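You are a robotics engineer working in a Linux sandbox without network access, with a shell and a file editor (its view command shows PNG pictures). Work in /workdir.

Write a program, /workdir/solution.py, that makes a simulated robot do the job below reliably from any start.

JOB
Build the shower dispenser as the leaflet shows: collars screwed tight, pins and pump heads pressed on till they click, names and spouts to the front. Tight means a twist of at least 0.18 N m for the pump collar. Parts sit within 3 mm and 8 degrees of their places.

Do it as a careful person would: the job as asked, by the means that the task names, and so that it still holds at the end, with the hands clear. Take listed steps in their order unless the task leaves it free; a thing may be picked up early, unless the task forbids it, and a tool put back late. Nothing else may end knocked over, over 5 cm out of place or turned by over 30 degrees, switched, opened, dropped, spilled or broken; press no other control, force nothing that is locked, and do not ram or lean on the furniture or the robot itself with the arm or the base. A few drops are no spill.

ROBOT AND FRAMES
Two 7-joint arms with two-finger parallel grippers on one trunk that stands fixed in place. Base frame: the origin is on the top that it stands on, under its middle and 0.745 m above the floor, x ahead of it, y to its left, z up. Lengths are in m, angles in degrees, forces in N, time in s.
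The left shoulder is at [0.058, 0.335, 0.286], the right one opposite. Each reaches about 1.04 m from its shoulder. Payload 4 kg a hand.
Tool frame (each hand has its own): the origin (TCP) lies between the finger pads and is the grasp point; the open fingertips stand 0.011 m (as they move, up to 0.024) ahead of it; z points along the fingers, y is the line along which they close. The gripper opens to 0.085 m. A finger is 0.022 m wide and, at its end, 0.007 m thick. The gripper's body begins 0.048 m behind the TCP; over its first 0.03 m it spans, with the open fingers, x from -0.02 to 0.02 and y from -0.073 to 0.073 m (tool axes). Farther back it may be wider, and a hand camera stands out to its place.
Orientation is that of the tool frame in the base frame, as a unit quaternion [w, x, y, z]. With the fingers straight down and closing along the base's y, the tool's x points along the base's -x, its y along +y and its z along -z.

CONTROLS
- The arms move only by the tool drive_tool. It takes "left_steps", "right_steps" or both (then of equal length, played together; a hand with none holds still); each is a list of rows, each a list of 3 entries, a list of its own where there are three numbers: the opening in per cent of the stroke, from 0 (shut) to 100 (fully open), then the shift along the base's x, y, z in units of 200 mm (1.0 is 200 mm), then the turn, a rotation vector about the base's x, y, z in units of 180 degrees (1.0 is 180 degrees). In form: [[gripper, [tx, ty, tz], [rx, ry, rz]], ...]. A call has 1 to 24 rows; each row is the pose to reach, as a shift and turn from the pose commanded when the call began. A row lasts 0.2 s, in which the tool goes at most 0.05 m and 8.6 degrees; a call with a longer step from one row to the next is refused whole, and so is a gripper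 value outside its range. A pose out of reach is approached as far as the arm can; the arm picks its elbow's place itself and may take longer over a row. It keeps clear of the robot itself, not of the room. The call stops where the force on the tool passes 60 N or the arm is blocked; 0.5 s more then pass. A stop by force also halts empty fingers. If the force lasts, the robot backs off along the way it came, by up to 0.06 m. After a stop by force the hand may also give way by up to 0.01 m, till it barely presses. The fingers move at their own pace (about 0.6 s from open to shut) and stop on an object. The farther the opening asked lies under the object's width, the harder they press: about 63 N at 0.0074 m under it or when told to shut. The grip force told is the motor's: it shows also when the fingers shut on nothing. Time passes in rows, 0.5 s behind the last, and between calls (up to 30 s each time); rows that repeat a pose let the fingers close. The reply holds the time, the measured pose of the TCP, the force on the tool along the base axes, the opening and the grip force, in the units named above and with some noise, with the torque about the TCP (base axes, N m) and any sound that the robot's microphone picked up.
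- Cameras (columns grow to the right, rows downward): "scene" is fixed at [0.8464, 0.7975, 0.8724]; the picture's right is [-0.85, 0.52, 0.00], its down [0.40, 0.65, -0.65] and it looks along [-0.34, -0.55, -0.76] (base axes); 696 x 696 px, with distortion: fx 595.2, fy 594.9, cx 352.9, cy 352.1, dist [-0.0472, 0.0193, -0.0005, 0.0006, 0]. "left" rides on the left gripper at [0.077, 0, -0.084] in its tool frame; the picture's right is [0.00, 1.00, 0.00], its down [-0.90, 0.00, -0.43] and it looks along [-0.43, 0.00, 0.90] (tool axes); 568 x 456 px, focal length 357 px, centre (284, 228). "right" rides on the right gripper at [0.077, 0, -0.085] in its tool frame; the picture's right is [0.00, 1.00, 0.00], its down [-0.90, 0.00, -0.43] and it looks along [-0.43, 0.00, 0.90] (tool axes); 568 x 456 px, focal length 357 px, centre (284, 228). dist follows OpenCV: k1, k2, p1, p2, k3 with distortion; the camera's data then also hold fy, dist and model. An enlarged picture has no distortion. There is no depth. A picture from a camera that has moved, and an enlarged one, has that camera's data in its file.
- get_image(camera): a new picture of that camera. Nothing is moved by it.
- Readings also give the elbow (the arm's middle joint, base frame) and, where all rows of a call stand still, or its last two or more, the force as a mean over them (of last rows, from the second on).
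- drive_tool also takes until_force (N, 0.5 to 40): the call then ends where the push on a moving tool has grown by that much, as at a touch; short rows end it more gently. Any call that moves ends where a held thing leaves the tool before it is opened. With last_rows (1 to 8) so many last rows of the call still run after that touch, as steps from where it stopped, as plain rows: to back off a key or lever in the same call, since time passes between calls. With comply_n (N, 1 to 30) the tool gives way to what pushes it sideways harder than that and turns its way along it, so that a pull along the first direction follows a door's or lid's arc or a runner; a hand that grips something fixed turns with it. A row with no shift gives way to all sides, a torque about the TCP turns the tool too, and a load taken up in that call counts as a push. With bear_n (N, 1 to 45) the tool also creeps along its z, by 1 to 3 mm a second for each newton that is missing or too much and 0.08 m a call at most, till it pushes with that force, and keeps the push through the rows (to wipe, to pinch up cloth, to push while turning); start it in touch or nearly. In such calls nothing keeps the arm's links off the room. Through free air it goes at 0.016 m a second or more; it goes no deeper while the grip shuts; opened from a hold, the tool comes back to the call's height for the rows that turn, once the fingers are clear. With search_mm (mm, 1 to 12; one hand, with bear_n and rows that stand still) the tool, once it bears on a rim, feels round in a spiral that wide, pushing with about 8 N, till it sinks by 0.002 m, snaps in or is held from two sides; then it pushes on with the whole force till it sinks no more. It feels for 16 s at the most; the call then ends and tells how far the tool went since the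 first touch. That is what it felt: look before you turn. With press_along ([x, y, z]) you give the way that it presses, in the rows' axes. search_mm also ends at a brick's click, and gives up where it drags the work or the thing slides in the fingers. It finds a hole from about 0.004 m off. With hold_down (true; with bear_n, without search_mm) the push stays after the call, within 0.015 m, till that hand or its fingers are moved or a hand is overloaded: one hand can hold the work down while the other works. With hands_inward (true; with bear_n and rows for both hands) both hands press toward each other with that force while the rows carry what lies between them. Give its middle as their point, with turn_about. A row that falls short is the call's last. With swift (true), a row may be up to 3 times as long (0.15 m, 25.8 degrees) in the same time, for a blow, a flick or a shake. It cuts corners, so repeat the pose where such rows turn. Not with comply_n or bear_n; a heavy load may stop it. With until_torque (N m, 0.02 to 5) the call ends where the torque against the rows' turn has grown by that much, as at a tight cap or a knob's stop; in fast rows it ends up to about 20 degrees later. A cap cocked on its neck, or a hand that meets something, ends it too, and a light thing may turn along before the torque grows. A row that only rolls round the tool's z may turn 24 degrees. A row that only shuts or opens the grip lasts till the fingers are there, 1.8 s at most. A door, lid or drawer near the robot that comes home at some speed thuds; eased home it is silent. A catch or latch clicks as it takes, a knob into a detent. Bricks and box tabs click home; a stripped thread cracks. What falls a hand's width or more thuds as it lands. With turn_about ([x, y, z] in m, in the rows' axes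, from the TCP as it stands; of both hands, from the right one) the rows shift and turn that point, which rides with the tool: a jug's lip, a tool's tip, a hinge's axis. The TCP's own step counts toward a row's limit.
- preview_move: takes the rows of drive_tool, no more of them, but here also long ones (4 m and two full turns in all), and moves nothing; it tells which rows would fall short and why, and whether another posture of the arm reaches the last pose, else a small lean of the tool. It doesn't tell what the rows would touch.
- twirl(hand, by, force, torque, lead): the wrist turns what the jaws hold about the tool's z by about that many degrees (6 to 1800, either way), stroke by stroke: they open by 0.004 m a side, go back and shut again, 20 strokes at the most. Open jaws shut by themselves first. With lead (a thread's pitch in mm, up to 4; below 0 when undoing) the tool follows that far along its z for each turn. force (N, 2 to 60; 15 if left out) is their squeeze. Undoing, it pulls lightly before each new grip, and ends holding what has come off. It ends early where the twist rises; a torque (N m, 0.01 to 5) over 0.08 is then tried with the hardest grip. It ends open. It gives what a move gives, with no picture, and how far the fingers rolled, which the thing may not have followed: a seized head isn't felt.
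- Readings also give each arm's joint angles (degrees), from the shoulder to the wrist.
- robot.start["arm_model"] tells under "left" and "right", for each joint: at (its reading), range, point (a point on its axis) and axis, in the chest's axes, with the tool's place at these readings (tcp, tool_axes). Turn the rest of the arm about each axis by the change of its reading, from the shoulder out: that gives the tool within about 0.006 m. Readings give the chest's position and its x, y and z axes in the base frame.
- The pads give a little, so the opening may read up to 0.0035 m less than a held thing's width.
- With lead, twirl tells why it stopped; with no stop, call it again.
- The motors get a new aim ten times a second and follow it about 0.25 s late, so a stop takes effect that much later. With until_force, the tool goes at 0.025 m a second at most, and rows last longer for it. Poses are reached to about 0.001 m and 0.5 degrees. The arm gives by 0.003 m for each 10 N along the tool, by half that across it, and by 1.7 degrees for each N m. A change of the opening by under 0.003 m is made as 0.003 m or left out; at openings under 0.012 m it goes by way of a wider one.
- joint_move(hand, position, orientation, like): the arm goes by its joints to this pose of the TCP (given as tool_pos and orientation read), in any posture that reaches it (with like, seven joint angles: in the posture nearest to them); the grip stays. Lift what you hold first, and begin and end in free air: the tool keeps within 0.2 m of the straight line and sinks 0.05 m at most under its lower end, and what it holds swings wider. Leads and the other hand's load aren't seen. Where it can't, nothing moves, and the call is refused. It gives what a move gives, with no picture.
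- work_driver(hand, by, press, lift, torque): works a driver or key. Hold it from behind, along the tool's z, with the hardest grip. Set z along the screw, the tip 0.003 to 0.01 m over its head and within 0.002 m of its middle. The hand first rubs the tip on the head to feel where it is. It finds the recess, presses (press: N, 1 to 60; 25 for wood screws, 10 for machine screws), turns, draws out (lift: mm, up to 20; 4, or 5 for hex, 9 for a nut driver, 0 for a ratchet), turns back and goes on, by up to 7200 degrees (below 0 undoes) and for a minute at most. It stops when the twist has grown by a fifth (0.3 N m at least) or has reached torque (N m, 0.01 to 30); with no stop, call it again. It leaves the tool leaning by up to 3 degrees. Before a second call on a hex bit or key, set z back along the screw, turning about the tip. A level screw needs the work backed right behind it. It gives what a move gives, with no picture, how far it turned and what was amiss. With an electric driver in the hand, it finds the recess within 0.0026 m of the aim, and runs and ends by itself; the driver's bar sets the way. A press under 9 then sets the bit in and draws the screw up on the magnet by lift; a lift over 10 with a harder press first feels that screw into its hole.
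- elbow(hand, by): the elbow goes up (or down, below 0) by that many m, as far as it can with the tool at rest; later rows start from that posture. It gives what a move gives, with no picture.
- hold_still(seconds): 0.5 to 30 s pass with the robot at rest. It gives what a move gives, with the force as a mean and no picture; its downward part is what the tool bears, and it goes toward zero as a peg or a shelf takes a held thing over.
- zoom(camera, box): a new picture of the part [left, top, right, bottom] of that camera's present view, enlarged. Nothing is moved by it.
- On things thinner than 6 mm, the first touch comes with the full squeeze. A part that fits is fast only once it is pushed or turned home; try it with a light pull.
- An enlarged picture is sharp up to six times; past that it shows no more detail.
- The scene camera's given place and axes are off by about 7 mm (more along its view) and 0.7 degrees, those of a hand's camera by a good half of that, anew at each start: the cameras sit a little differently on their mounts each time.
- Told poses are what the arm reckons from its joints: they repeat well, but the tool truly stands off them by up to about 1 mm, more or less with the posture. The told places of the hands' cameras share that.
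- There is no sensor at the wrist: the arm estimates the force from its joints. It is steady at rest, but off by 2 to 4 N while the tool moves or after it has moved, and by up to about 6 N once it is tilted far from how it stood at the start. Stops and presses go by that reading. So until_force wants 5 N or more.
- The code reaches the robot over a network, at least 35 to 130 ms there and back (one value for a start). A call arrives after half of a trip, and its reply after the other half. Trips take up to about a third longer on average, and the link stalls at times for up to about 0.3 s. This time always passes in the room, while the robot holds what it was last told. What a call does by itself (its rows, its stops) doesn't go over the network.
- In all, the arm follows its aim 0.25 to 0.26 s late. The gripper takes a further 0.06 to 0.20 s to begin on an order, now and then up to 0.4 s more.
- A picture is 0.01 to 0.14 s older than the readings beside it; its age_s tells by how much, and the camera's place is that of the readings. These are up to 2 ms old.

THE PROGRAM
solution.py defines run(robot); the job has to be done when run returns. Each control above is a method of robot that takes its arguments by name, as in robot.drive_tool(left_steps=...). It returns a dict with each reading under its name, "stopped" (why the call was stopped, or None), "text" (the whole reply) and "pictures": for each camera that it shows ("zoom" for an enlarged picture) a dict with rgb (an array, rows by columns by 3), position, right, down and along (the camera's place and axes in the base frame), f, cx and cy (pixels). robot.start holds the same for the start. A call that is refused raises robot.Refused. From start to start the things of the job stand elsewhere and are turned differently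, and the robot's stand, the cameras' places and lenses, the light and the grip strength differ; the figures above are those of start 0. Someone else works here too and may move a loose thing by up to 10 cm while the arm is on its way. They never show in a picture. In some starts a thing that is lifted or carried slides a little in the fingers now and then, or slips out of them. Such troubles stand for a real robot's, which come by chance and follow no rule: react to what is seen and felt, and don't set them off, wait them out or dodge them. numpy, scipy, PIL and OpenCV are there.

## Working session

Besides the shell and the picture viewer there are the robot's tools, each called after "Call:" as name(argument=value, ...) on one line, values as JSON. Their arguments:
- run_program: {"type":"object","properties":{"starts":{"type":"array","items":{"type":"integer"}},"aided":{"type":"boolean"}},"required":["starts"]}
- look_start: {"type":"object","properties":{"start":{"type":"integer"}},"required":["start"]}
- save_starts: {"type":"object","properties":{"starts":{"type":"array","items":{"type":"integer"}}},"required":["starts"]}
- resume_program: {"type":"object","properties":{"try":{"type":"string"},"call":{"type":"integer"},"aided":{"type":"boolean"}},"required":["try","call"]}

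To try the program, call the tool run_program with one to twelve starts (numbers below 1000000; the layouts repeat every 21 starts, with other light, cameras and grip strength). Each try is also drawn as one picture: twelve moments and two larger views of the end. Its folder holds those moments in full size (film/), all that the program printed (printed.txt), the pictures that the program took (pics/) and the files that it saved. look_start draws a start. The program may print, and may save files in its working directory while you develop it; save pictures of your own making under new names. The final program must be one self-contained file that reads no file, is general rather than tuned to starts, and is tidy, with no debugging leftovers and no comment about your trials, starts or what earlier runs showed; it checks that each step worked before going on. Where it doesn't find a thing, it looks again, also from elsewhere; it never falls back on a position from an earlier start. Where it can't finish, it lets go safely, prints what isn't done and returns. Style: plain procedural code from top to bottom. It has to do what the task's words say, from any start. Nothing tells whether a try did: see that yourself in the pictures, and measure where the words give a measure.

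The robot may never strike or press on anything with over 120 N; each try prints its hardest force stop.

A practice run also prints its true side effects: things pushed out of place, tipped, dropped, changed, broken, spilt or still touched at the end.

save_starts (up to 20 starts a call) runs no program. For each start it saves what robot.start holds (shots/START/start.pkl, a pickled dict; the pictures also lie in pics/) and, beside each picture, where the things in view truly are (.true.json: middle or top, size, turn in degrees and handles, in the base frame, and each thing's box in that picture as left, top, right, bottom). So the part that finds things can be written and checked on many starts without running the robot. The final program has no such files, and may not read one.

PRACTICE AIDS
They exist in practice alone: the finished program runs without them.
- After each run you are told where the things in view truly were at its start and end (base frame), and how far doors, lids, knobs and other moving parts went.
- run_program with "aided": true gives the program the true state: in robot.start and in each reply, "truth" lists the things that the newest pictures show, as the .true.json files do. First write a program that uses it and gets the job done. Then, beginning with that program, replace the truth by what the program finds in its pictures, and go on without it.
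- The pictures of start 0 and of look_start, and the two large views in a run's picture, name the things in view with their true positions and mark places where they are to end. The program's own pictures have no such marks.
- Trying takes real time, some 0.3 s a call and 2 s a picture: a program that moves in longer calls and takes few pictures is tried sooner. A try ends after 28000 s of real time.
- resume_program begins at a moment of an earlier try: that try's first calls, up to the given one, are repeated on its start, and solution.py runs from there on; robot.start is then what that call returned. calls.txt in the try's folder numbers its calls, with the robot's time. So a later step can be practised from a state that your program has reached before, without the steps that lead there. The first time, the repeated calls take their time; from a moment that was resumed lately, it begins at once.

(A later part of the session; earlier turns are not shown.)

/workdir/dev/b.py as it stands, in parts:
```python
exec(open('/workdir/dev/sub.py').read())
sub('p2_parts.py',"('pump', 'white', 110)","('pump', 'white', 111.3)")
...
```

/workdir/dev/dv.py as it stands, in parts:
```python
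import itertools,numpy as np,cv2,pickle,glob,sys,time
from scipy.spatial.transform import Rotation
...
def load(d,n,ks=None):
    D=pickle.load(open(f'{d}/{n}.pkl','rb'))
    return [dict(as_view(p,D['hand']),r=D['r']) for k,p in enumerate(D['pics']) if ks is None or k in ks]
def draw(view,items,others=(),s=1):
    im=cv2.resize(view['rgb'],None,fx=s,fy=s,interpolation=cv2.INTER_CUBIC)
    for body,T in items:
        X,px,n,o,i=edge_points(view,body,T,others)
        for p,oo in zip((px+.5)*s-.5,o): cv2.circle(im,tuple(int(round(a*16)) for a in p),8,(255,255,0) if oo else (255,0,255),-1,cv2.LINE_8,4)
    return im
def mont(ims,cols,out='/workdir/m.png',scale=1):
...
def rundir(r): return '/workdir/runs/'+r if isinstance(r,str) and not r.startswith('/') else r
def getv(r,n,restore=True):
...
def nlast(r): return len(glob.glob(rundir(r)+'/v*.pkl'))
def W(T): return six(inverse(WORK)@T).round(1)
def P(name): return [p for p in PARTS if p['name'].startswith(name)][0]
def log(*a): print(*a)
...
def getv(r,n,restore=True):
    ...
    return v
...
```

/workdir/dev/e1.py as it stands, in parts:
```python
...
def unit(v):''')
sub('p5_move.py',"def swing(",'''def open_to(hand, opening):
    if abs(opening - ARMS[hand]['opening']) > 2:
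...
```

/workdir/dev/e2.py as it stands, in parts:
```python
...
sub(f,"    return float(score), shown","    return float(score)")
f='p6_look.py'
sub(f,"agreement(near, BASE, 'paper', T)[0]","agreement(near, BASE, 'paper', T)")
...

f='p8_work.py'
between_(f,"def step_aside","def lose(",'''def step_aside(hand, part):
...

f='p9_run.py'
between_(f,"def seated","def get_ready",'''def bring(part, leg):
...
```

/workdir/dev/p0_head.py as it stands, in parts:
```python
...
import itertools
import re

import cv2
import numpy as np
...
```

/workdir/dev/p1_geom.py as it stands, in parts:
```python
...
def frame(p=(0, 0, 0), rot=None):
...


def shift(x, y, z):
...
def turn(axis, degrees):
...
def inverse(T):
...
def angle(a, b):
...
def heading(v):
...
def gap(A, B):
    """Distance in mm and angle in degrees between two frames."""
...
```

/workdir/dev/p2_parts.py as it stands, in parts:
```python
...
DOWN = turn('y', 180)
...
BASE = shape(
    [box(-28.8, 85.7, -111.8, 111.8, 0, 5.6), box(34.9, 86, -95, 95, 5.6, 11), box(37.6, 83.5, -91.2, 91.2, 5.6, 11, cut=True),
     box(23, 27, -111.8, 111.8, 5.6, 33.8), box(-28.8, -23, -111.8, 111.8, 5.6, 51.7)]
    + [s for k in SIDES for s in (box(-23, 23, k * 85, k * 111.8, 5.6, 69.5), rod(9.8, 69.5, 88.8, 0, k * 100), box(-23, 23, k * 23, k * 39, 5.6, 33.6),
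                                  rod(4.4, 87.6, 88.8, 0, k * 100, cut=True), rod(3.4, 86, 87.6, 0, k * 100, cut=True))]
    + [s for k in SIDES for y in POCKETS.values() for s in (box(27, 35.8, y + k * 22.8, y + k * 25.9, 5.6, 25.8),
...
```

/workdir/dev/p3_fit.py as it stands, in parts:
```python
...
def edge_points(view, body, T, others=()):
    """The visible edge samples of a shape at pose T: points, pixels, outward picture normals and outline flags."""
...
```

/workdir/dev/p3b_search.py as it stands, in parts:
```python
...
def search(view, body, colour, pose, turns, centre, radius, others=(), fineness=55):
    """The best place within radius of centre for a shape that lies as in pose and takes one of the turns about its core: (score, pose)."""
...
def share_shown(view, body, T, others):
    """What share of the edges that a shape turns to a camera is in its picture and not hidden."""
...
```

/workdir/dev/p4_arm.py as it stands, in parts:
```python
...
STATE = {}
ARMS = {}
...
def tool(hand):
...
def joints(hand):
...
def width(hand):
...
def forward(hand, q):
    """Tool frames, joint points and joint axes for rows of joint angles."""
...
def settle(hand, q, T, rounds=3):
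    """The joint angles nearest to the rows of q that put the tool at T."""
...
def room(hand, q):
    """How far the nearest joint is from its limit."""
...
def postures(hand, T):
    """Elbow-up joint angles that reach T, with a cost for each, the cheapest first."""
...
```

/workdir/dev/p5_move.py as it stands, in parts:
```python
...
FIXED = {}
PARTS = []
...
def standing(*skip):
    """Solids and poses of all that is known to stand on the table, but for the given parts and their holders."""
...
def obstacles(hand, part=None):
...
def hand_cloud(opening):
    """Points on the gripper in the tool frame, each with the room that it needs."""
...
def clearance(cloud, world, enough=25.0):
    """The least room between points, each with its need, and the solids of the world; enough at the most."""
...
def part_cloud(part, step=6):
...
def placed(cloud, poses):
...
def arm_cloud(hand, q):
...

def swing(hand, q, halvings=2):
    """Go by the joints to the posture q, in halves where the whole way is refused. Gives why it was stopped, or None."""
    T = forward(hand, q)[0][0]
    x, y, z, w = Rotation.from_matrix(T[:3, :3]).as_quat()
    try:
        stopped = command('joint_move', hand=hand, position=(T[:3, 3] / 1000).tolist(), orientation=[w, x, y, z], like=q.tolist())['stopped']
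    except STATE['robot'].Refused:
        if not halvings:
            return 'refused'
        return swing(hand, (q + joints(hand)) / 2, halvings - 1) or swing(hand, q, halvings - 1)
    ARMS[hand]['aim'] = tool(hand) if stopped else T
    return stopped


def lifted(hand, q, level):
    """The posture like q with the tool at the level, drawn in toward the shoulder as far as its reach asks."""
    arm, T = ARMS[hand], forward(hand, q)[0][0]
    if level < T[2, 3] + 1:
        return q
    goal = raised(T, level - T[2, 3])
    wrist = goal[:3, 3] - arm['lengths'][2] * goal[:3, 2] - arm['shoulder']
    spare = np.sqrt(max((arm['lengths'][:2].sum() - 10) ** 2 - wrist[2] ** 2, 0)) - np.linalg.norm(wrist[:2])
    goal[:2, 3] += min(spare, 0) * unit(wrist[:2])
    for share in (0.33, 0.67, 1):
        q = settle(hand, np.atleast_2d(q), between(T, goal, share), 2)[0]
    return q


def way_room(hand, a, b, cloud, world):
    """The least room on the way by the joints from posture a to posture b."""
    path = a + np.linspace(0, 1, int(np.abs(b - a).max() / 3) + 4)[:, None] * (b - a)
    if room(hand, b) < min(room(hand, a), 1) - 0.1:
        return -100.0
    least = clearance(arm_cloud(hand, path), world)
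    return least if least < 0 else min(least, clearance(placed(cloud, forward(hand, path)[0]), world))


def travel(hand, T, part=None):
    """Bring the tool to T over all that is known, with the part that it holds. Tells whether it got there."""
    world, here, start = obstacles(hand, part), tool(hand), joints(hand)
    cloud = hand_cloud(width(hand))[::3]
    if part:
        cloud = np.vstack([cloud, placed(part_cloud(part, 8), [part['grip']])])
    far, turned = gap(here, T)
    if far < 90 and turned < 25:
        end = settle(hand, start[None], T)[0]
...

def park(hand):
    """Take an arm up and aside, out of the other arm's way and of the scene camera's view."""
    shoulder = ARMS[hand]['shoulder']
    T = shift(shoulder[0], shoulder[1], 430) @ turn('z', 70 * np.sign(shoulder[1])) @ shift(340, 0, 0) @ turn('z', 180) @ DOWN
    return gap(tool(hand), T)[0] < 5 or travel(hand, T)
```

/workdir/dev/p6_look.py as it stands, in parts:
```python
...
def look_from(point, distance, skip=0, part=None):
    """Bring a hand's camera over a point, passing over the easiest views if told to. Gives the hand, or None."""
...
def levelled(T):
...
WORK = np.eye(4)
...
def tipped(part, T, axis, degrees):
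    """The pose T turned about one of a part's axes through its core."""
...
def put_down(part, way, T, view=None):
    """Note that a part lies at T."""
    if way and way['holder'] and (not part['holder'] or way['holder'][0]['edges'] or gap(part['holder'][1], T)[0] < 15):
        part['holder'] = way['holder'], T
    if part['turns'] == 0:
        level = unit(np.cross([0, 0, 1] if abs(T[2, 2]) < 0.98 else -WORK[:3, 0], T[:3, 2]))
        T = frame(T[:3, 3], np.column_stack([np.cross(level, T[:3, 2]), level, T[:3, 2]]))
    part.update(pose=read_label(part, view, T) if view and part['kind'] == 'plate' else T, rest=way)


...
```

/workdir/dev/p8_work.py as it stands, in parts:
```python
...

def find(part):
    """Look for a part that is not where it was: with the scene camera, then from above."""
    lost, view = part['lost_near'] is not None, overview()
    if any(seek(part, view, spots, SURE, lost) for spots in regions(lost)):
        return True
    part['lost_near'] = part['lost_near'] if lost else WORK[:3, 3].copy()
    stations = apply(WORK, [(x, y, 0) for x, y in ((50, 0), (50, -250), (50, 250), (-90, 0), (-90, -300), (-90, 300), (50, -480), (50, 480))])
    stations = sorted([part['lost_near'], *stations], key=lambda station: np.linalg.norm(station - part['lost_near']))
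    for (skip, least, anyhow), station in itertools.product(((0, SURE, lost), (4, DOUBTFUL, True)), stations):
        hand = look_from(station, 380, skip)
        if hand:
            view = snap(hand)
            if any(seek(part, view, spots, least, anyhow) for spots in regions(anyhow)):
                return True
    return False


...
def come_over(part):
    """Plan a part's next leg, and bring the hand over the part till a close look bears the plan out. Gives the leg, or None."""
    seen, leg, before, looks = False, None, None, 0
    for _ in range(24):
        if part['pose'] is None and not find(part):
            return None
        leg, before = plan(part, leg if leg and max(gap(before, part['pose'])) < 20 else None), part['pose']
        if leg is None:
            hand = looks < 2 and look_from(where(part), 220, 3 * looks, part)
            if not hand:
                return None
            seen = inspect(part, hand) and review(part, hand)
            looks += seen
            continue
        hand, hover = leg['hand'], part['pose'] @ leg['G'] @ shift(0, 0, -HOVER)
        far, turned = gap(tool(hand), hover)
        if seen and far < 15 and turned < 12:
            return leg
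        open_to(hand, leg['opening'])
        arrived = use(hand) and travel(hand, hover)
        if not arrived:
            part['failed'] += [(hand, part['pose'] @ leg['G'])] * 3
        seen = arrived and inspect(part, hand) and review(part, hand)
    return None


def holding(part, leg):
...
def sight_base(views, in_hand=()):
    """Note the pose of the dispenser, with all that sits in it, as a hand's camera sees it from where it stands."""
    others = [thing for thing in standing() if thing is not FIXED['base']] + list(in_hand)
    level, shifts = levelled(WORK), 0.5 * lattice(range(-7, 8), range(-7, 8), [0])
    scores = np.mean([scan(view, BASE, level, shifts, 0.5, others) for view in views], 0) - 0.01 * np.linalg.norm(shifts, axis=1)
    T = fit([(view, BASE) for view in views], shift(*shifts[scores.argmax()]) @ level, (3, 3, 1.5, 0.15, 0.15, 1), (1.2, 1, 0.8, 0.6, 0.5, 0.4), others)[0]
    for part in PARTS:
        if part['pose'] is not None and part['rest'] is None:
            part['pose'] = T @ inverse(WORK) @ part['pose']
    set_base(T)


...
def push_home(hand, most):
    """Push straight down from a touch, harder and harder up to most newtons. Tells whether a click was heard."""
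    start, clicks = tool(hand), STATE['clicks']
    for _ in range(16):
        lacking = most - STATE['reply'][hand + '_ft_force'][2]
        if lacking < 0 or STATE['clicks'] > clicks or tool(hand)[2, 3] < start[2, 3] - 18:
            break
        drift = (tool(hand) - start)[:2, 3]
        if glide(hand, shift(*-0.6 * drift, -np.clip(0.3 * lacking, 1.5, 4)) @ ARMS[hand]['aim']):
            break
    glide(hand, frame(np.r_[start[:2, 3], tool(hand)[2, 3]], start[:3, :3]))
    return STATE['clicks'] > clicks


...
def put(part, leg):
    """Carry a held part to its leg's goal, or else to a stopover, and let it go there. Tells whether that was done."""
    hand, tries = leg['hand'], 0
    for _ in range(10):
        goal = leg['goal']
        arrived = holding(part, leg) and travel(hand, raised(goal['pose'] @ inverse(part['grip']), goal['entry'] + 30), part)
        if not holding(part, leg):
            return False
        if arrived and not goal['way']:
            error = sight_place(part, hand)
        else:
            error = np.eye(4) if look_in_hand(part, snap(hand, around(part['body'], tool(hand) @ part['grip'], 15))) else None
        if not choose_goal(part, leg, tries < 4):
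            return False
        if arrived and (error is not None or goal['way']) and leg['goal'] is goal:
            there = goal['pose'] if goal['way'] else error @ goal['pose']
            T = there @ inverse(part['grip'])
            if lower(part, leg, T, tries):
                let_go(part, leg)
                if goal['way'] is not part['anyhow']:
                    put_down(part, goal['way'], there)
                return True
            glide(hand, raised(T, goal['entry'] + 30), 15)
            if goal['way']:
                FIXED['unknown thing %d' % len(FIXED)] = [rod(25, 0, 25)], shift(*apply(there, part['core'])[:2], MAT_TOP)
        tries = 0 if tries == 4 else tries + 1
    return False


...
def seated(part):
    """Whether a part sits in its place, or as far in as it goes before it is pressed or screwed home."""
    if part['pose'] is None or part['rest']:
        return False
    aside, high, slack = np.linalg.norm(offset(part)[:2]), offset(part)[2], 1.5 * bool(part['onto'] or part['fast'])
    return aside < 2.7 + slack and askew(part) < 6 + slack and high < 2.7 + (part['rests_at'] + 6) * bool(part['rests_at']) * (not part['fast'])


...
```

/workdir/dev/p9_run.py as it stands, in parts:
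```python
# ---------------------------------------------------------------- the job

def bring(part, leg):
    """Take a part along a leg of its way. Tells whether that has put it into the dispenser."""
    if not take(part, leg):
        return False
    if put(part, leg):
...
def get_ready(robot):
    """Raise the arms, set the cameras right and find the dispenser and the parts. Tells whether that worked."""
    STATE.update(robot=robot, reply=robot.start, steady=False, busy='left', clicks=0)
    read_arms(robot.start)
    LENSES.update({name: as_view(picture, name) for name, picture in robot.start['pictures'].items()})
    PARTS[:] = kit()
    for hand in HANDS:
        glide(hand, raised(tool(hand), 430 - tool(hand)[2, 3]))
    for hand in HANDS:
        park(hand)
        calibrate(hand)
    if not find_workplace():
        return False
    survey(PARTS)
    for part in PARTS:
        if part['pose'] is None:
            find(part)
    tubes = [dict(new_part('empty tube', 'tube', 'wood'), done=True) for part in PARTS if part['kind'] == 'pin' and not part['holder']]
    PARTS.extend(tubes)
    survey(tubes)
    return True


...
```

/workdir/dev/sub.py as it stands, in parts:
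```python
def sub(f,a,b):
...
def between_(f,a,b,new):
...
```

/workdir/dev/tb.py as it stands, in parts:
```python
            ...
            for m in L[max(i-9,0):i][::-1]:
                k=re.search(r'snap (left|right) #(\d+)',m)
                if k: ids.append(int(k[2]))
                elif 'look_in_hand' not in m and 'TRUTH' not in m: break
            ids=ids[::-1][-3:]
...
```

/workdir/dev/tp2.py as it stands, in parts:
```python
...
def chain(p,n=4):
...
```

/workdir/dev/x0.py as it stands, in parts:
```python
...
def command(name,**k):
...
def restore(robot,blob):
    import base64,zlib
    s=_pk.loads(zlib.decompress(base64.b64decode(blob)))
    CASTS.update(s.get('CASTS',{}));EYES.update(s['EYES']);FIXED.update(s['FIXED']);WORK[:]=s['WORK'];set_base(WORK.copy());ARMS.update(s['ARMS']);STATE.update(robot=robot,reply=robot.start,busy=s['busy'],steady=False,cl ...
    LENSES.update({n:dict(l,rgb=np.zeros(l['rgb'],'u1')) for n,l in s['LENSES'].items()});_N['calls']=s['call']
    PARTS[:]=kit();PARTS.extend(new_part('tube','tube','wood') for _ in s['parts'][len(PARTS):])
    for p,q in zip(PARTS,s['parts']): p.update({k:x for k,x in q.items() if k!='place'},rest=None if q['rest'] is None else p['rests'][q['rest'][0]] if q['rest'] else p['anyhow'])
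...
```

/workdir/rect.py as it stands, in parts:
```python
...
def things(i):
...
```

View /workdir/m.png

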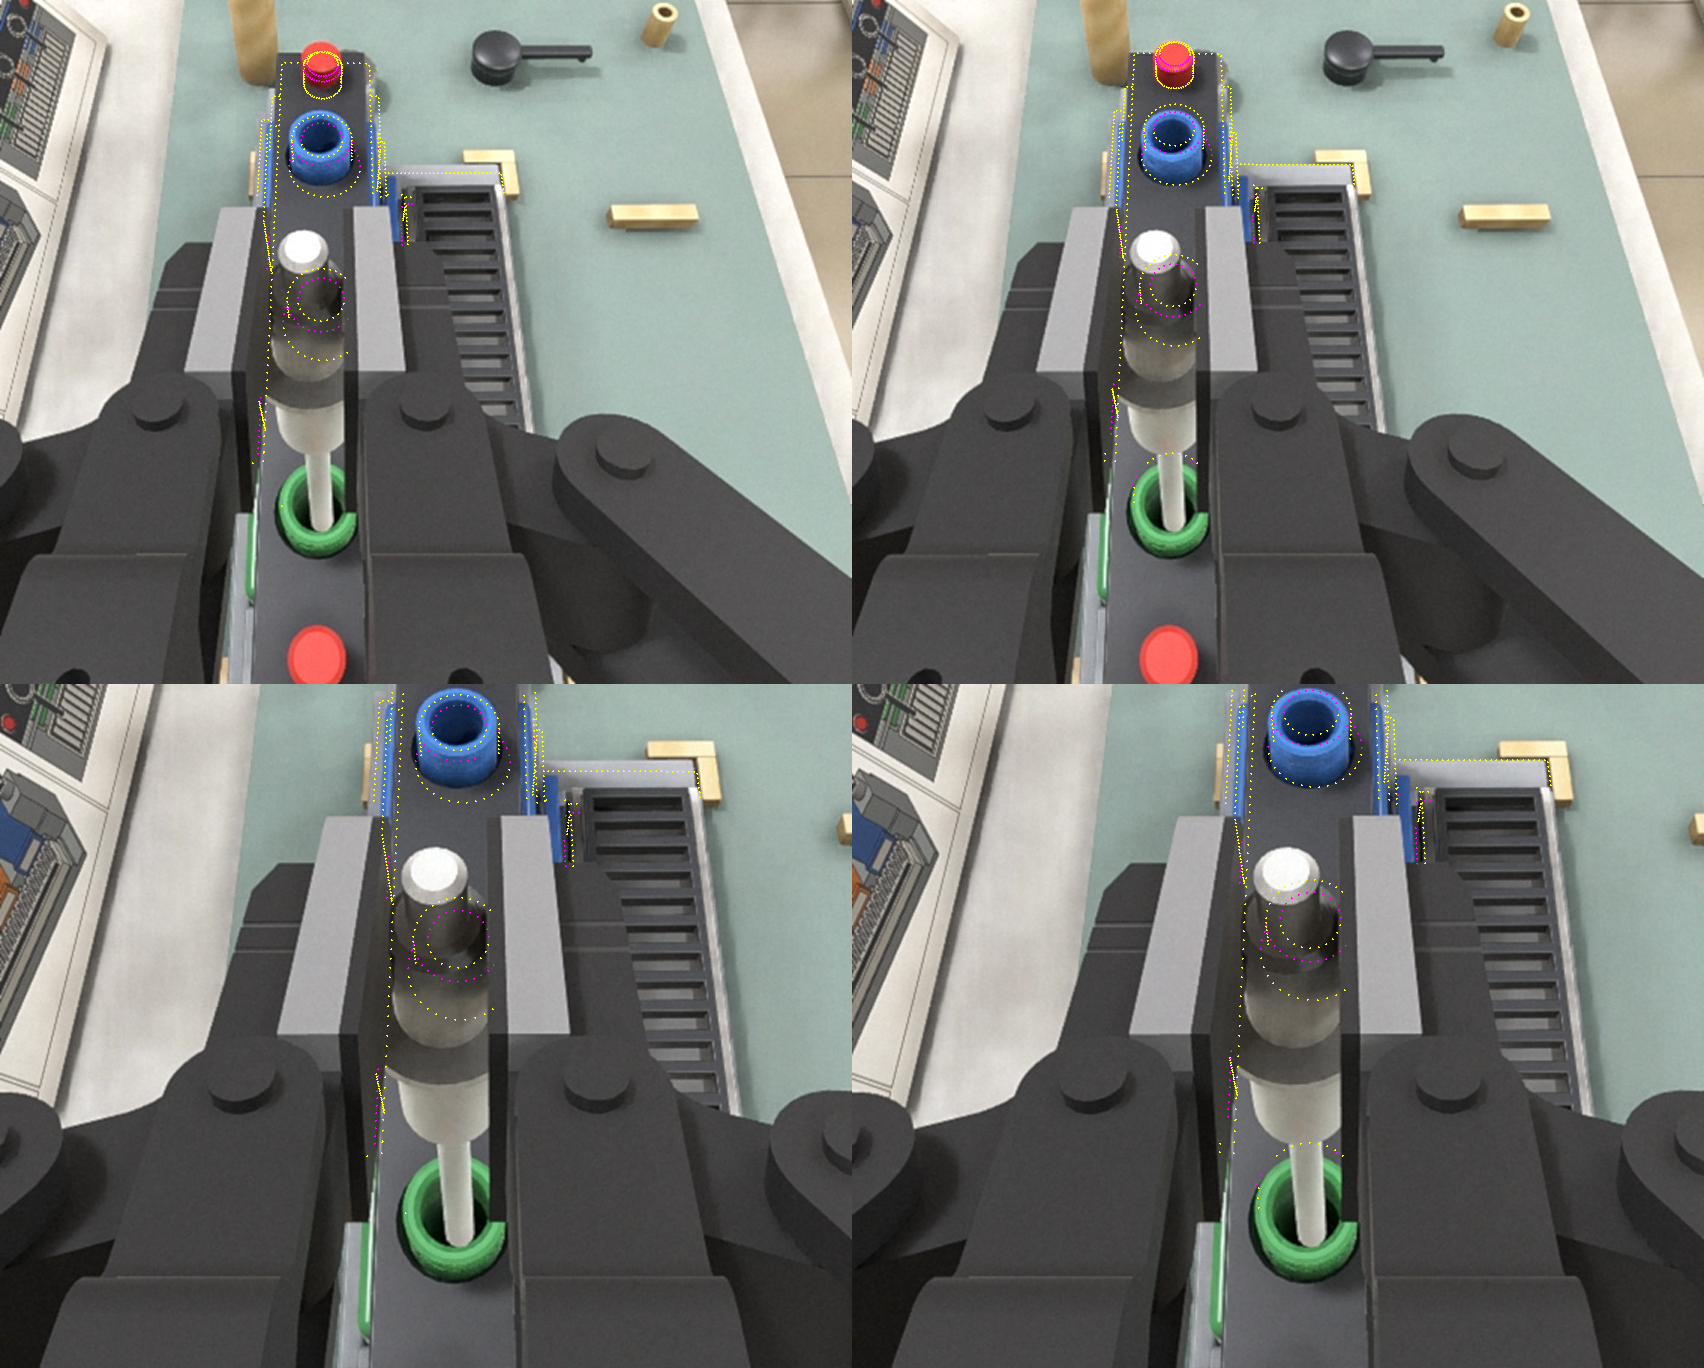

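```bash
cd /workdir && for r in 021_start12 021_start13 021_start15 021_start19 021_start17 022_start9; do echo $r; sed -n '/===== locking/,/===== first/p' runs/$r/log.txt | grep -E "base|short|feel|measured|##|MOVED|plan" | sed -E 's/ +/ /g' | cut -c1-130; done
cat > /tmp/a.py <<'E'
exec(open('/workdir/dev/tb.py').read().split("if __name__")[0])
ims=[]
for r in ('021_start15','021_start13'):
  L=open(rundir(r)+'/log.txt').read().split('===== locking')[1].split(' base [')[0]
  for n in [int(x) for x in re.findall(r'snap \w+ #(\d+)',L)[-2:]]:
    v=getv(r,n);p=P('locking')
    ims.append(draw(v,[(BASE,WORK)],[t for t in standing() if t is not FIXED['base']]+[(p['body']['solids'],v['tool']@p['grip'])],1.5))
mont(ims,2)
E
python /tmp/a.py
```

```text
021_start12
 301 398.2 plan locking bar ('left', '4.0', 52.0, 'W[155. 0.1 32.6 180. 0.1 90.1]', 'W[ -0. 0. 111.3 -180. 0. 90. ]', '0.0', False
 308 405.5 plan locking bar ('left', '4.0', 52.0, 'W[ 155.4 0.9 32.2 -180. -0. 90. ]', 'W[ -0. 0. 111.3 -180. 0. 90. ]', '0.0', Fa
 320 419.7 base [ 0.3 -3.6 0. -0. -0. 0.3]
 322 424.2 short 0.284974422621147
 331 430.6 base [ 0.1 3.8 -0.2 0.2 -0. -0. ]
 331 430.6 measured W[ -0.3 -0. 89.1 -0.2 -0.5 179.8] 0.9803508629555165
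021_start13
 328 446.4 plan locking bar ('left', '4.0', 52.0, 'W[ 154.5 -0. 32.3 -180. -0.1 -90. ]', 'W[ 0. -0. 111.3 -180. 0. -90. ]', '0.0',
 335 453.9 plan locking bar ('left', '4.0', 52.0, 'W[ 155.1 0.5 32.4 -180. -0.1 -89.9]', 'W[ 0. -0. 111.3 -180. 0. -90. ]', '0.0',
 347 468.1 base [ 2.5 2.9 -1. -0.1 0. 0.1]
 349 472.6 short -0.16423652976072844
 358 479.1 base [-2. -2.9 1.3 0.1 -0.1 -0.1]
 358 479.1 measured W[ 0. -1. 90.4 0.2 1.3 179.8] 0.9218724342639337
021_start15
 300 399.1 plan locking bar ('left', '4.0', 52.0, 'W[ 155.4 -0.8 32.2 -180. 0.1 -90.1]', 'W[ -0. 0. 111.3 -180. 0. -90. ]', '0.0',
 307 406.4 plan locking bar ('left', '4.0', 52.0, 'W[ 154.8 -0.3 32.1 -180. -0. -90. ]', 'W[ -0. 0. 111.3 -180. 0. -90. ]', '0.0',
 319 420.6 base [-0. 3.7 -0.3 0.1 -0. -0. ]
 321 424.9 short 0.20015145232072484
 330 431.6 base [ 0. -3.6 -0.4 -0.1 0.2 0.1]
 330 431.6 measured W[-0.3 -0.2 89.5 0. 5.2 -0. ] 0.9640671096840857
021_start19
 398 547.1 plan locking bar ('left', '4.0', 52.0, 'W[155.7 -1.2 31.9 180. 0.1 90. ]', 'W[ -0. 0. 111.3 180. 0. 90. ]', '0.0', Fals
 405 554.4 plan locking bar ('left', '4.0', 52.0, 'W[155.2 0.3 31.9 180. -0. 90. ]', 'W[ -0. 0. 111.3 180. 0. 90. ]', '0.0', False
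 417 568.3 base [ 1.5 -3.5 -0.3 -0. 0. 0.1]
 419 572.6 short 0.012265448765845122
 428 579.3 base [-1.3 3.9 -0.2 0.1 -0.1 0. ]
 428 579.3 measured W[ 0. 0.9 90.9 -0.6 0.1 179.9] 0.8821804063095685
021_start17
 352 517.2 plan locking bar ('left', '4.0', 52.0, 'W[ 155.9 0.4 31.9 -180. -0. -89.9]', 'W[ -0. -0. 111.3 180. 0. -90. ]', '0.0', 
 359 524.4 plan locking bar ('left', '4.0', 52.0, 'W[ 155.3 0.5 32. -180. 0. -89.9]', 'W[ -0. -0. 111.3 180. 0. -90. ]', '0.0', Fa
 371 538.1 base [ 0.4 0.5 -0.2 0. 0.1 0.1]
 373 542.3 short -0.16329022825310346
 382 549.0 base [-0.2 -0.3 0.1 -0. 0.1 -0. ]
 382 549.0 measured W[-0.2 0.2 89. -0.1 1.8 0. ] 0.9765891516264762
022_start9
 544 879.4 plan locking bar ('left', '4.0', 52.0, 'W[ 156.4 3.4 32. -179.9 0.2 -89.9]', 'W[ -0. -0. 111.3 -180. 0. -90. ]', '0.0',
 551 886.7 plan locking bar ('left', '4.0', 52.0, 'W[ 155.6 0. 31.9 -179.9 0. -89.8]', 'W[ -0. -0. 111.3 -180. 0. -90. ]', '0.0', 
 563 900.2 base [ 0.7 0.2 -0.2 0.2 -0.1 0. ]
 565 905.4 MOVED drive_tool refill bottle [-1. 2. 58.] -> [ 0. 1. 58.] tilt 0 0 yaw 135.0 135.0 in tool [ 1. -1. -28.] dist 54
 565 905.4 short 0.25747663548385447
 574 912.1 base [-0.7 -0.2 -0.1 -0.2 0.2 0.1]
 574 912.1 measured W[ 0.3 -0.7 88.6 0.7 -1.1 -180. ] 0.9848625002595309
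```

View /workdir/m.png

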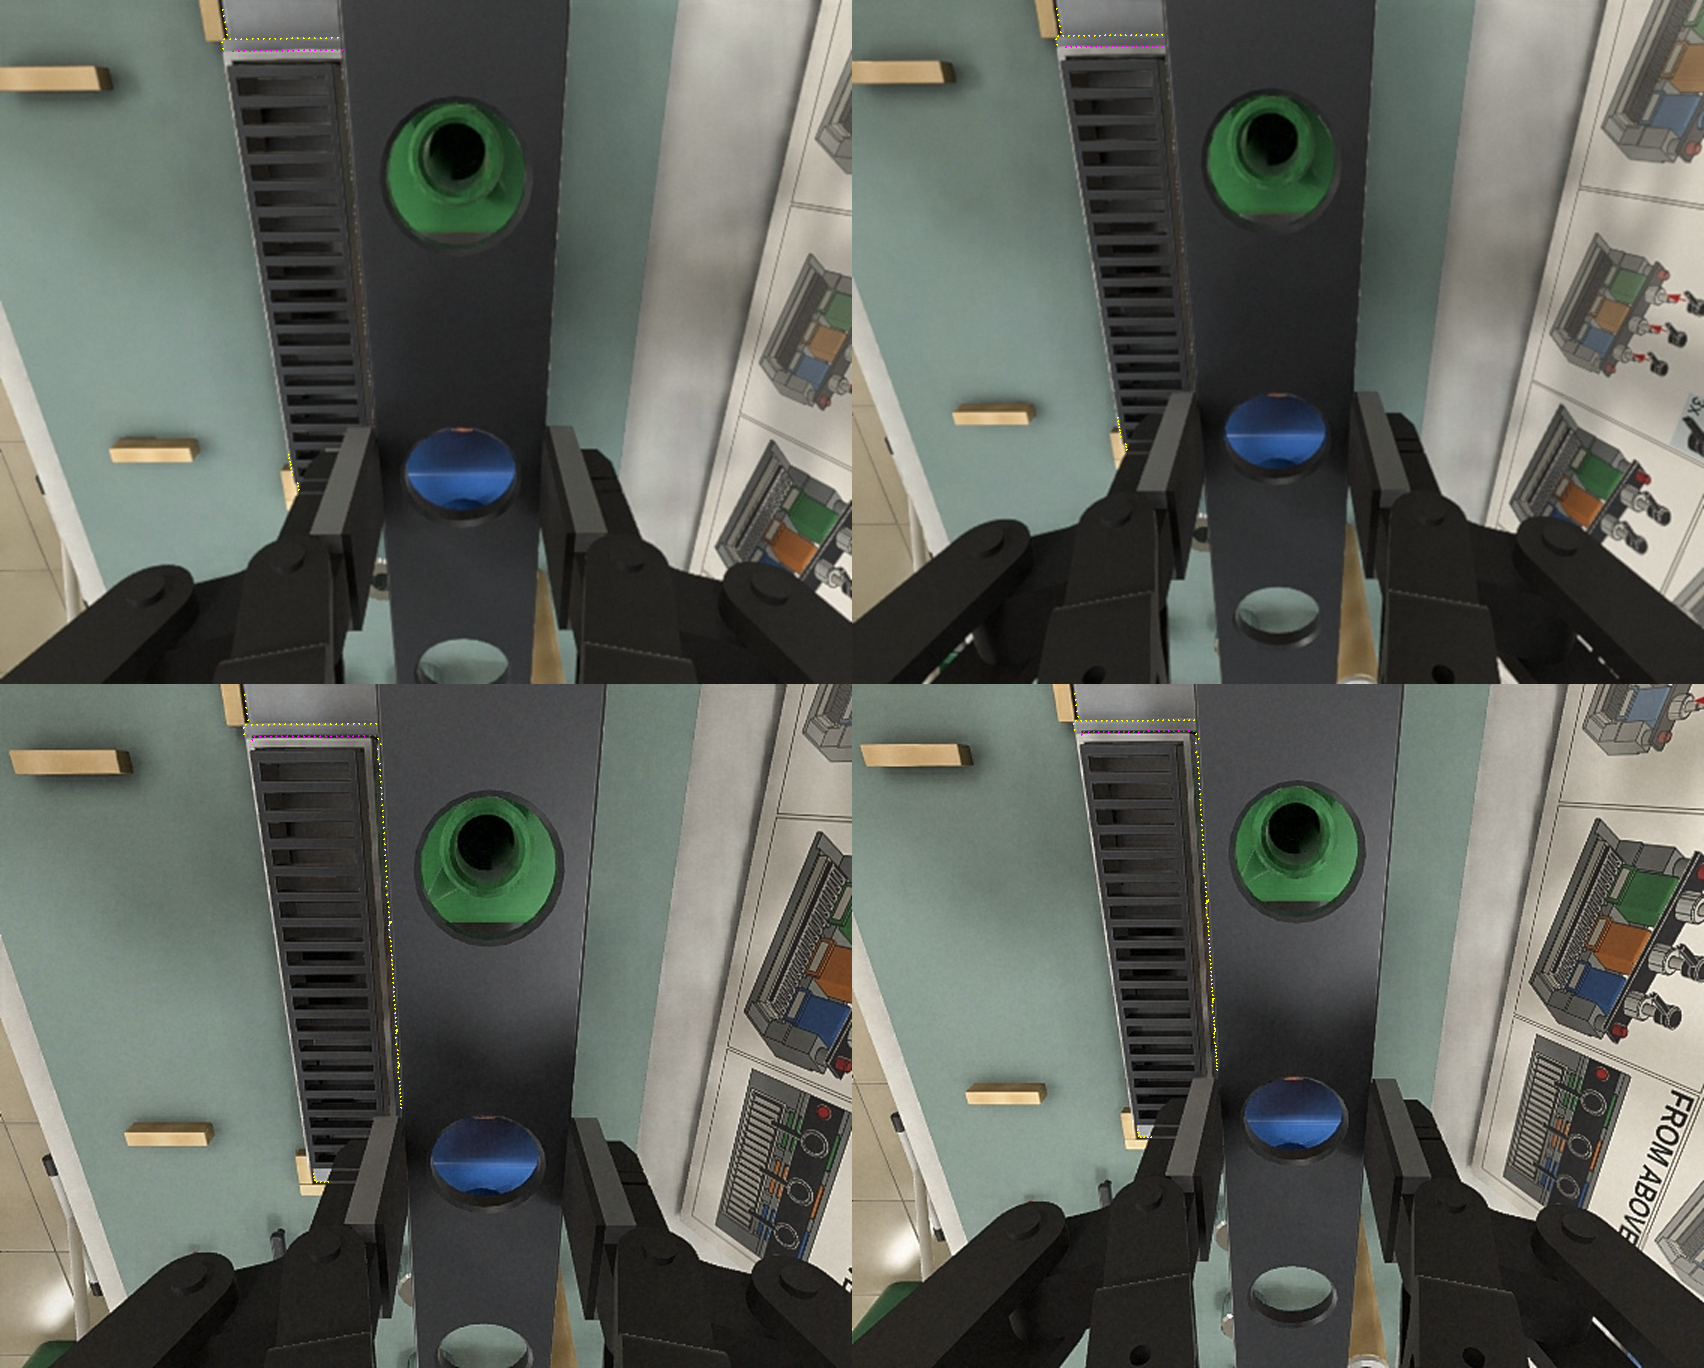

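```bash
cd /workdir && cat > dev/tb2.py <<'E'
exec(open('/workdir/dev/tb.py').read().split("if __name__")[0])
out={}
for r in sys.argv[2:]:
    L=open(rundir(r)+'/log.txt').read().split('\n');res=[];hdr=''
    for i,l in enumerate(L):
        if '=====' in l: hdr=l.split('=====')[1]
        if ' base [' in l:
            ids=[]
            for m in L[max(i-9,0):i][::-1]:
                k=re.search(r'snap (left|right) #(\d+)',m)
                if k: ids.append(int(k[2]))
                elif 'look_in_hand' not in m and 'TRUTH' not in m: break
            ids=ids[::-1][-3:]
            if len(ids)<2 or ids[-1]+1>nlast(r): continue
            getv(r,ids[-1]+1);after=WORK.copy()
            views=[getv(r,n,False) for n in ids[:-1]]+[getv(r,ids[-1])]
            ih=[(p['body']['solids'],views[-1]['tool']@p['grip']) for p in PARTS if p['grip'] is not None]
            others = [thing for thing in standing() if thing is not FIXED['base']] + ih
            E=[edge_points(v,BASE,WORK,others) for v in views]
            res.append(dict(hdr=hdr,ids=ids,T=after,hand=views[0]['name'],tool=views[0]['tool'],held=bool(ih),n=[len(e[0]) for e in E],share=[share_shown(v,BASE,WORK,others) for v in views]))
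    out[r]=res
pickle.dump(out,open(sys.argv[1],'wb'))
E
(python dev/tb2.py /tmp/b1.pkl 021_start12 021_start13 021_start15 022_start15 > /tmp/o1 2>&1 &  python dev/tb2.py /tmp/b2.pkl 021_start19 022_start9 022_start5 022_start0 > /tmp/o2 2>&1; wait); cat /tmp/o1 /tmp/o2
cat > /tmp/a.py <<'E'
exec(open('/workdir/dev/dv.py').read())
D={**pickle.load(open('/tmp/b1.pkl','rb')),**pickle.load(open('/tmp/b2.pkl','rb'))}
for r in ('022_start9','021_start19'):
    res=D[r];ref=res[0]['T'];A=np.array([(inverse(ref)@x['T'])[:3,3] for x in res]);A-=np.median(A,0)
    print(r)
    for x,a in zip(res,A):
        t=inverse(ref)@x['tool'];print(x['hdr'][:16],x['hand'][0],'H' if x['held'] else '-','yaw %.0f lean %.0f'%(heading(t[:,0]),angle(t[:3,2],[0,0,-1])),max(x['n']),a.round(1))
E
python /tmp/a.py | paste - - | column -t -s$'\t'
```

```text
bash: column: command not found
```

```bash
cd /workdir && python /tmp/a.py | sed -E 's/ +/ /g; s/ of the / /' | paste - - 
```

```text
022_start9	 drip trough l H yaw -90 lean 0 491 [-0.7 -1.5 -0.1]
 drip trough l - yaw -90 lean 0 807 [-0.1 -1.5 -0.5]	 drip trough l - yaw -90 lean 5 993 [ 0.4 -1.8 -0.1]
 drip trough l H yaw -90 lean 1 337 [-0.1 -1. -0.2]	 drip trough l - yaw -90 lean 1 877 [ 0. -1.8 -0.2]
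 drip grid r H yaw 89 lean 15 470 [0.3 0. 0.1]	 drip grid r - yaw 90 lean 15 959 [ 0.1 0.3 -0.1]
 green name plat l H yaw 90 lean 0 499 [-0.4 0.4 0.1]	 green name plat l - yaw 90 lean 1 627 [-0.3 0.8 0. ]
 orange name pla l H yaw 90 lean 0 589 [ 0.1 0.3 -0.3]	 orange name pla l - yaw 90 lean 0 778 [ 0. 0.7 -0.3]
 blue name plate l H yaw 90 lean 0 558 [ 0. 0.1 -0.7]	 blue name plate l - yaw 90 lean 0 739 [ 0.1 0.4 -0.9]
 green bottle l H yaw 90 lean 1 476 [-0.2 1.2 -0.3]	 green bottle l H yaw 90 lean 1 478 [-0.4 1.8 0. ]
 green bottle l H yaw 89 lean 1 471 [-0.3 2. 0. ]	 green bottle l - yaw 89 lean 1 620 [-0.2 1.8 0.3]
 orange bottle l H yaw -90 lean 45 245 [-0.7 -1.5 0.6]	 orange bottle l - yaw -90 lean 45 489 [ 0.1 -0.9 1.2]
 blue bottle l H yaw -91 lean 0 334 [-0.1 -1.8 -0.3]	 blue bottle l - yaw -91 lean 1 391 [-0.1 -2. 0.5]
 locking bar l H yaw -90 lean 0 53 [ 0.6 -1.8 0.2]	 locking bar l - yaw -90 lean 1 624 [-0.1 -2. 0.1]
 first pin l H yaw -30 lean 0 906 [ 1.7 -0.8 0.6]	 first pin l - yaw -30 lean 0 934 [ 1.7 -1. -0.2]
 second pin l H yaw -0 lean 0 666 [ 2.1 -0.4 0.5]	 second pin l - yaw -0 lean 0 688 [1.1 0. 0.1]
 pump gre l H yaw 90 lean 60 174 [ 2.1 5. -0.2]	 pump gre l - yaw 89 lean 66 329 [-0.5 3. 1.3]
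021_start19	 drip trough l H yaw 90 lean 0 398 [-0.7 -0.8 -0.7]
 drip trough l - yaw 90 lean 1 929 [-0.4 -0.2 -0.2]	 drip grid l H yaw 90 lean 0 531 [-0.2 -0.3 -0.1]
 drip grid l - yaw 90 lean 0 1113 [ 0. -0.4 0. ]	 green name plat l H yaw 90 lean 0 531 [-0.2 -0.1 -0.2]
 green name plat l - yaw 90 lean 1 714 [0. 0.3 0.2]	 orange name pla l H yaw 90 lean 0 611 [-0.1 0. -0. ]
 orange name pla l - yaw 90 lean 1 885 [0. 0.1 0.3]	 blue name plate l H yaw 90 lean 0 668 [-0.4 -0.3 -0.1]
 blue name plate l - yaw 89 lean 1 953 [-0.1 -0.3 -0.1]	 green bottle l H yaw 89 lean 0 442 [-0.1 0.3 -0. ]
 green bottle l - yaw 90 lean 0 529 [-0.1 0.3 0.3]	 orange bottle l H yaw 90 lean 0 488 [0.2 0. 0.1]
 orange bottle l - yaw 90 lean 0 575 [-0.2 0.4 0.1]	 blue bottle l H yaw 90 lean 0 398 [-0.1 0.2 0.6]
 blue bottle l - yaw 90 lean 0 660 [0. 0. 0.4]	 locking bar l H yaw 90 lean 0 54 [ 1.5 -3.5 0.1]
 locking bar l - yaw 90 lean 1 758 [ 0.2 0.3 -0.1]	 first pin l H yaw 90 lean 0 259 [-0.2 0.1 -0.1]
 first pin l - yaw 90 lean 0 289 [-0.3 0.5 0.1]	 second pin r H yaw -120 lean 30 141 [-0. -1.6 0.6]
 second pin r H yaw -120 lean 38 115 [-0.5 -1.5 0.3]	 second pin r - yaw -120 lean 39 189 [-0. -1.3 0.1]
 second pin r - yaw -120 lean 0 282 [ 0.2 -0. -1.2]	 second pin r - yaw -120 lean 0 220 [ 0.1 -0.1 -0.9]
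 pump gre l H yaw 30 lean 0 803 [ 0.5 0.2 -0.1]	 pump gre l - yaw 30 lean 0 804 [0.5 0.5 0.2]
 pump ora l H yaw 90 lean 0 733 [-0.3 1.1 -0.4]	 pump ora l - yaw 90 lean 0 470 [0.1 1.1 0.6]
 pump blu l H yaw 90 lean 0 679 [-0.3 0.8 -0.5]	 pump blu l - yaw 90 lean 0 406 [-0. 0.5 0.8]
 collar g l H yaw 120 lean 0 396 [-0.7 1. 0.2]	 collar g l - yaw 120 lean 0 394 [-0.9 0.9 -0.4]
 collar g l - yaw 27 lean 0 810 [ 0.2 -0.2 0.3]	 collar o l H yaw -0 lean 0 792 [-0.1 -0.9 -0.1]
 collar o l - yaw -0 lean 0 786 [-0.2 -0.7 -0.4]	 collar o l - yaw 38 lean 0 788 [ 0.1 -0.2 -0.4]
 collar b l H yaw 30 lean 0 920 [ 0.4 -0.5 -0. ]	 collar b l - yaw 30 lean 0 923 [ 0. -0.3 0. ]
 collar b l - yaw 45 lean 0 932 [ 0.8 -0.1 -0.1]	 head gre l H yaw 30 lean 0 787 [0.2 0.5 1.3]
 head gre l - yaw 30 lean 1 766 [0.4 0.2 0.2]	 head ora l H yaw 30 lean 0 876 [ 0.4 -0. 0.1]
 head ora l - yaw 30 lean 0 851 [ 0.5 0. -0.3]	 head blu l H yaw 30 lean 0 892 [ 0.5 -0.1 0.2]
 head blu l - yaw 30 lean 1 848 [ 0.7 -0.1 -0.1]	
```

```bash
cd /workdir && grep -l "blocked" runs/0[12]*/log.txt; cp -r dev/p*.py dev/bak020/ 2>/dev/null; mkdir -p dev/bak022 && cp dev/p*.py dev/bak022/; cat dev/sub.py; cat > dev/e3.py <<'E'
exec(open('/workdir/dev/sub.py').read())
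sub('p0_head.py','import re\n','import re\nimport time\n')
between_('p5_move.py','def swing(','def lifted(','''def joint_path(a, b):
    return a + np.linspace(0, 1, int(np.abs(b - a).max() / 3) + 4)[:, None] * (b - a)


def swing(hand, q, halvings=2):
    """Go by the joints to the posture q. Gives why it was stopped, or None.

    It goes in halves where the whole way is refused, or bows so much that the arm would choose a way of its own.
    """
    poses = forward(hand, joint_path(joints(hand), q))[0]
    T, places, middle = poses[-1], poses[:, :3, 3], (q + joints(hand)) / 2
    bow = np.linalg.norm(places - np.linspace(places[0], places[-1], len(places)), axis=1).max()
    if bow > 140 or places[:, 2].min() < places[[0, -1], 2].min() - 30:
        return swing(hand, middle, halvings) or swing(hand, q, halvings)
    x, y, z, w = Rotation.from_matrix(T[:3, :3]).as_quat()
    try:
        stopped = command('joint_move', hand=hand, position=(T[:3, 3] / 1000).tolist(), orientation=[w, x, y, z], like=q.tolist())['stopped']
    except STATE['robot'].Refused:
        return (swing(hand, middle, halvings - 1) or swing(hand, q, halvings - 1)) if halvings else 'refused'
    ARMS[hand]['aim'] = tool(hand) if stopped else T
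    STATE['bumps'] += 'blocked' in str(stopped)
    return stopped


''')
sub('p5_move.py','''    path = a + np.linspace(0, 1, int(np.abs(b - a).max() / 3) + 4)[:, None] * (b - a)
    if room''','''    path = joint_path(a, b)
    if room''')
between_('p5_move.py','def travel(','def park(','''def route(hand, start, ends, cloud, world, levels):
    """The postures over the start and over one of the ends between which the arm can swing; None if there are none."""
    best, found = 2.0, None
    for (up, down), end in itertools.product(levels, ends):
        a, b = lifted(hand, start, up), lifted(hand, end, down)
        least = way_room(hand, a, b, cloud, world)
        if least > best and min(way_room(hand, start, a, cloud, world), way_room(hand, b, end, cloud, world)) > -6:
            best, found = least, (a, b)
            if least > 16:
                break
    return found


def ways_out(hand, cloud, world):
    """Roomy postures near the present one, on the way to which the arm gets no nearer to what cramps it."""
    def rooms(q):
        points = np.vstack([arm_cloud(hand, q), placed(cloud, forward(hand, q)[0])])
        return np.array([clearance(points, [thing], 20.0) for thing in world])

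    start, chance = joints(hand), np.random.default_rng(0)
    least = np.minimum(rooms(start), 6) - 3
    for spread in np.linspace(8, 35, 400):
        q = start + chance.normal(0, spread, 7)
        if room(hand, q) > 10 and way_room(hand, q, q, cloud, world) > 15 and (rooms(joint_path(start, q)) > least).all():
            yield q


def travel(hand, T, part=None):
    """Bring the tool to T over all that is known, with the part that it holds. Tells whether it got there."""
    world, start = obstacles(hand, part), joints(hand)
    cloud = hand_cloud(width(hand))[::3]
    if part:
        cloud = np.vstack([cloud, placed(part_cloud(part, 8), [part['grip']])])
    far, turned = gap(tool(hand), T)
    if far < 90 and turned < 25:
        end = settle(hand, start[None], T)[0]
        if room(hand, end) > 8 and way_room(hand, start, end, cloud, world) > (2 if far < 25 else 6):
            return not glide(hand, T)
    ends, costs = postures(hand, T)
    ends = ends[np.argsort(costs + np.abs(ends - start).max(1) / 150)]
    ends = [q for q in ends[:12] if clearance(arm_cloud(hand, q), world) > 0][:4]
    levels = [(z, z) for z in (0, 110, 145) * bool(part) + (180, 220, 270, 330, 400, 480)] + [(220, 0), (0, 220), (400, 0), (0, 400)]
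    for q in itertools.chain([start], itertools.islice(ways_out(hand, cloud, world), 6)) if ends else ():
        over = route(hand, q, ends, cloud, world, levels)
        if over:
            stopped = (q is not start and swing(hand, q) or over[0] is not q and glide(hand, forward(hand, over[0])[0][0])
                       or swing(hand, over[1]) or gap(ARMS[hand]['aim'], T)[0] > 0.5 and glide(hand, T))
            return not stopped
    return False


''')
sub('p6_look.py','''    if part['turns'] == 0:
        level =''','''    if part['kind'] == 'bar' and T[2, 2] < 0:
        T = tipped(part, T, 'x', 180)
    if part['turns'] == 0:
        level =''')
sub('p8_work.py','''            if goal['way']:
                FIXED[''','''            if goal['way'] and holding(part, leg):
                FIXED[''')
sub('p8_work.py','''    level, shifts = levelled(WORK), 0.5''','''    if max(len(edge_points(view, BASE, WORK, others)[0]) for view in views) < 100:
        return
    level, shifts = levelled(WORK), 0.5''')
sub('p8_work.py','''as a hand's camera sees it from where it stands."""''','''as a hand's camera sees it, unless too little of it shows."""''')
sub('p8_work.py','return aside < 2.7 + slack and','return aside < 2.7 + 2.5 * slack and')
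sub('p8_work.py','''def find(part):''','''def hopeful():
    """Whether it is worth going on: the part at hand has not used up its time for thought, and the arms have not run into things."""
    return time.process_time() < STATE['give_up'] and STATE['bumps'] < 2


def find(part):''')
sub('p8_work.py','hand = look_from(station, 380, skip)','hand = hopeful() and look_from(station, 380, skip)')
sub('p8_work.py',"        if part['pose'] is None and not find(part):\n            return None","        if not hopeful() or part['pose'] is None and not find(part):\n            return None")
sub('p9_run.py','''    for _ in range(16):
        leg = come_over(part)''','''    STATE['give_up'] = time.process_time() + PATIENCE
    for _ in range(16):
        leg = come_over(part)''')
sub('p9_run.py',"busy='left', clicks=0)","busy='left', clicks=0, bumps=0, give_up=time.process_time() + PATIENCE)")
sub('p9_run.py','''# ---------------------------------------------------------------- the job

''','''# ---------------------------------------------------------------- the job

PATIENCE = 900.0


''')
sub('x0.py',"steady=False,clicks=0)","steady=False,clicks=0,bumps=0,give_up=_tm.process_time()+900)")
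sub('dv.py',"import itertools,numpy","import re,itertools,numpy")
E
python dev/e3.py && cat >> dev/dv.py <<'E'
import ast
def setcall(r,n):
    b=re.search(r'\n%d \w+ \{.*?(?=\n\d+ [a-z_]+ \{)'%n,open(rundir(r)+'/texts.txt').read(),re.S)[0]
    STATE['reply']=dict(STATE['reply'],**{k:ast.literal_eval(x) for k,x in re.findall(r'\n((?:left|right)_[a-z_ ]+): (.*)',b)})
STATE.update(bumps=0,give_up=1e9)
E
cat > /tmp/a.py <<'E'
exec(open('/workdir/dev/dv.py').read())
def swing(h,q,*a): print('swing',q.round(),W(forward(h,q)[0][0]))
def glide(h,T,*a): print('glide',W(T))
getv('022_start6',75);setcall('022_start6',199)
g=P('drip grid');g['pose']=WORK@shift(25.7,-174.8,100.1)@frame([0,0,0],Rotation.from_euler('xyz',[179.8,45,-90.2],degrees=True).as_matrix())@g['grip']
t=time.time();print(joints('left'),park('left'),time.time()-t)
getv('022_start9',238)
t=time.time();print(joints('left'),park('left'),time.time()-t)
t=time.time();print(travel('left',WORK@shift(0.9,-69,210.7)@turn('z',120+180)@DOWN),time.time()-t)
t=time.time();print(travel('left',WORK@shift(0.9,-69,80.7)@turn('z',120+180)@DOWN),time.time()-t)
E
python /tmp/a.py
```

```text
runs/017_start1/log.txt
runs/020_start11/log.txt
runs/022_start19/log.txt
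def sub(f,a,b):
    f='/workdir/dev/'+f;s=open(f).read(); assert s.count(a)==1,(f,a,s.count(a)); open(f,'w').write(s.replace(a,b))
def between_(f,a,b,new):
    f='/workdir/dev/'+f;s=open(f).read();i=s.index(a);j=s.index(b,i) if b else len(s);open(f,'w').write(s[:i]+new+s[j:])
swing [80. 43.  7. 73. 30. 93. 44.] [  34.2 -158.3  220.8 -177.1   45.2  -77.7]
swing [-11.   5.  66.  82.  -4.  96.   7.] [-568.8  223.   419.8 -179.8   -0.1  115.1]
glide [-568.8  223.   419.8 -179.8   -0.1  115.1]
[89.7 49.3 11.8 76.  26.8 84.3 45.5] True 0.3010222911834717
swing [  84.   47.   14.   83.   40.   95. -140.] [  2.3 -94.2 232.  172.9 -65.6 106.3]
swing [-11.   5.  66.  82.  -4.  96.   7.] [-572.5  215.3  418.4  180.     0.   115.3]
glide [-572.5  215.3  418.4  180.     0.   115.3]
[  93.9   53.3   18.1   85.9   36.7   86.6 -139.4] True 0.19388484954833984
swing [  84.   47.   14.   83.   40.   95. -140.] [  2.3 -94.2 232.  172.9 -65.6 106.3]
swing [  62.   22.   28.   98.  -11.   63. -106.] [  0.9 -69.  210.7 180.    0.  120. ]
glide [   0.9  -69.   210.7 -180.     0.   120. ]
True 0.222381591796875
False 4.525954723358154
```

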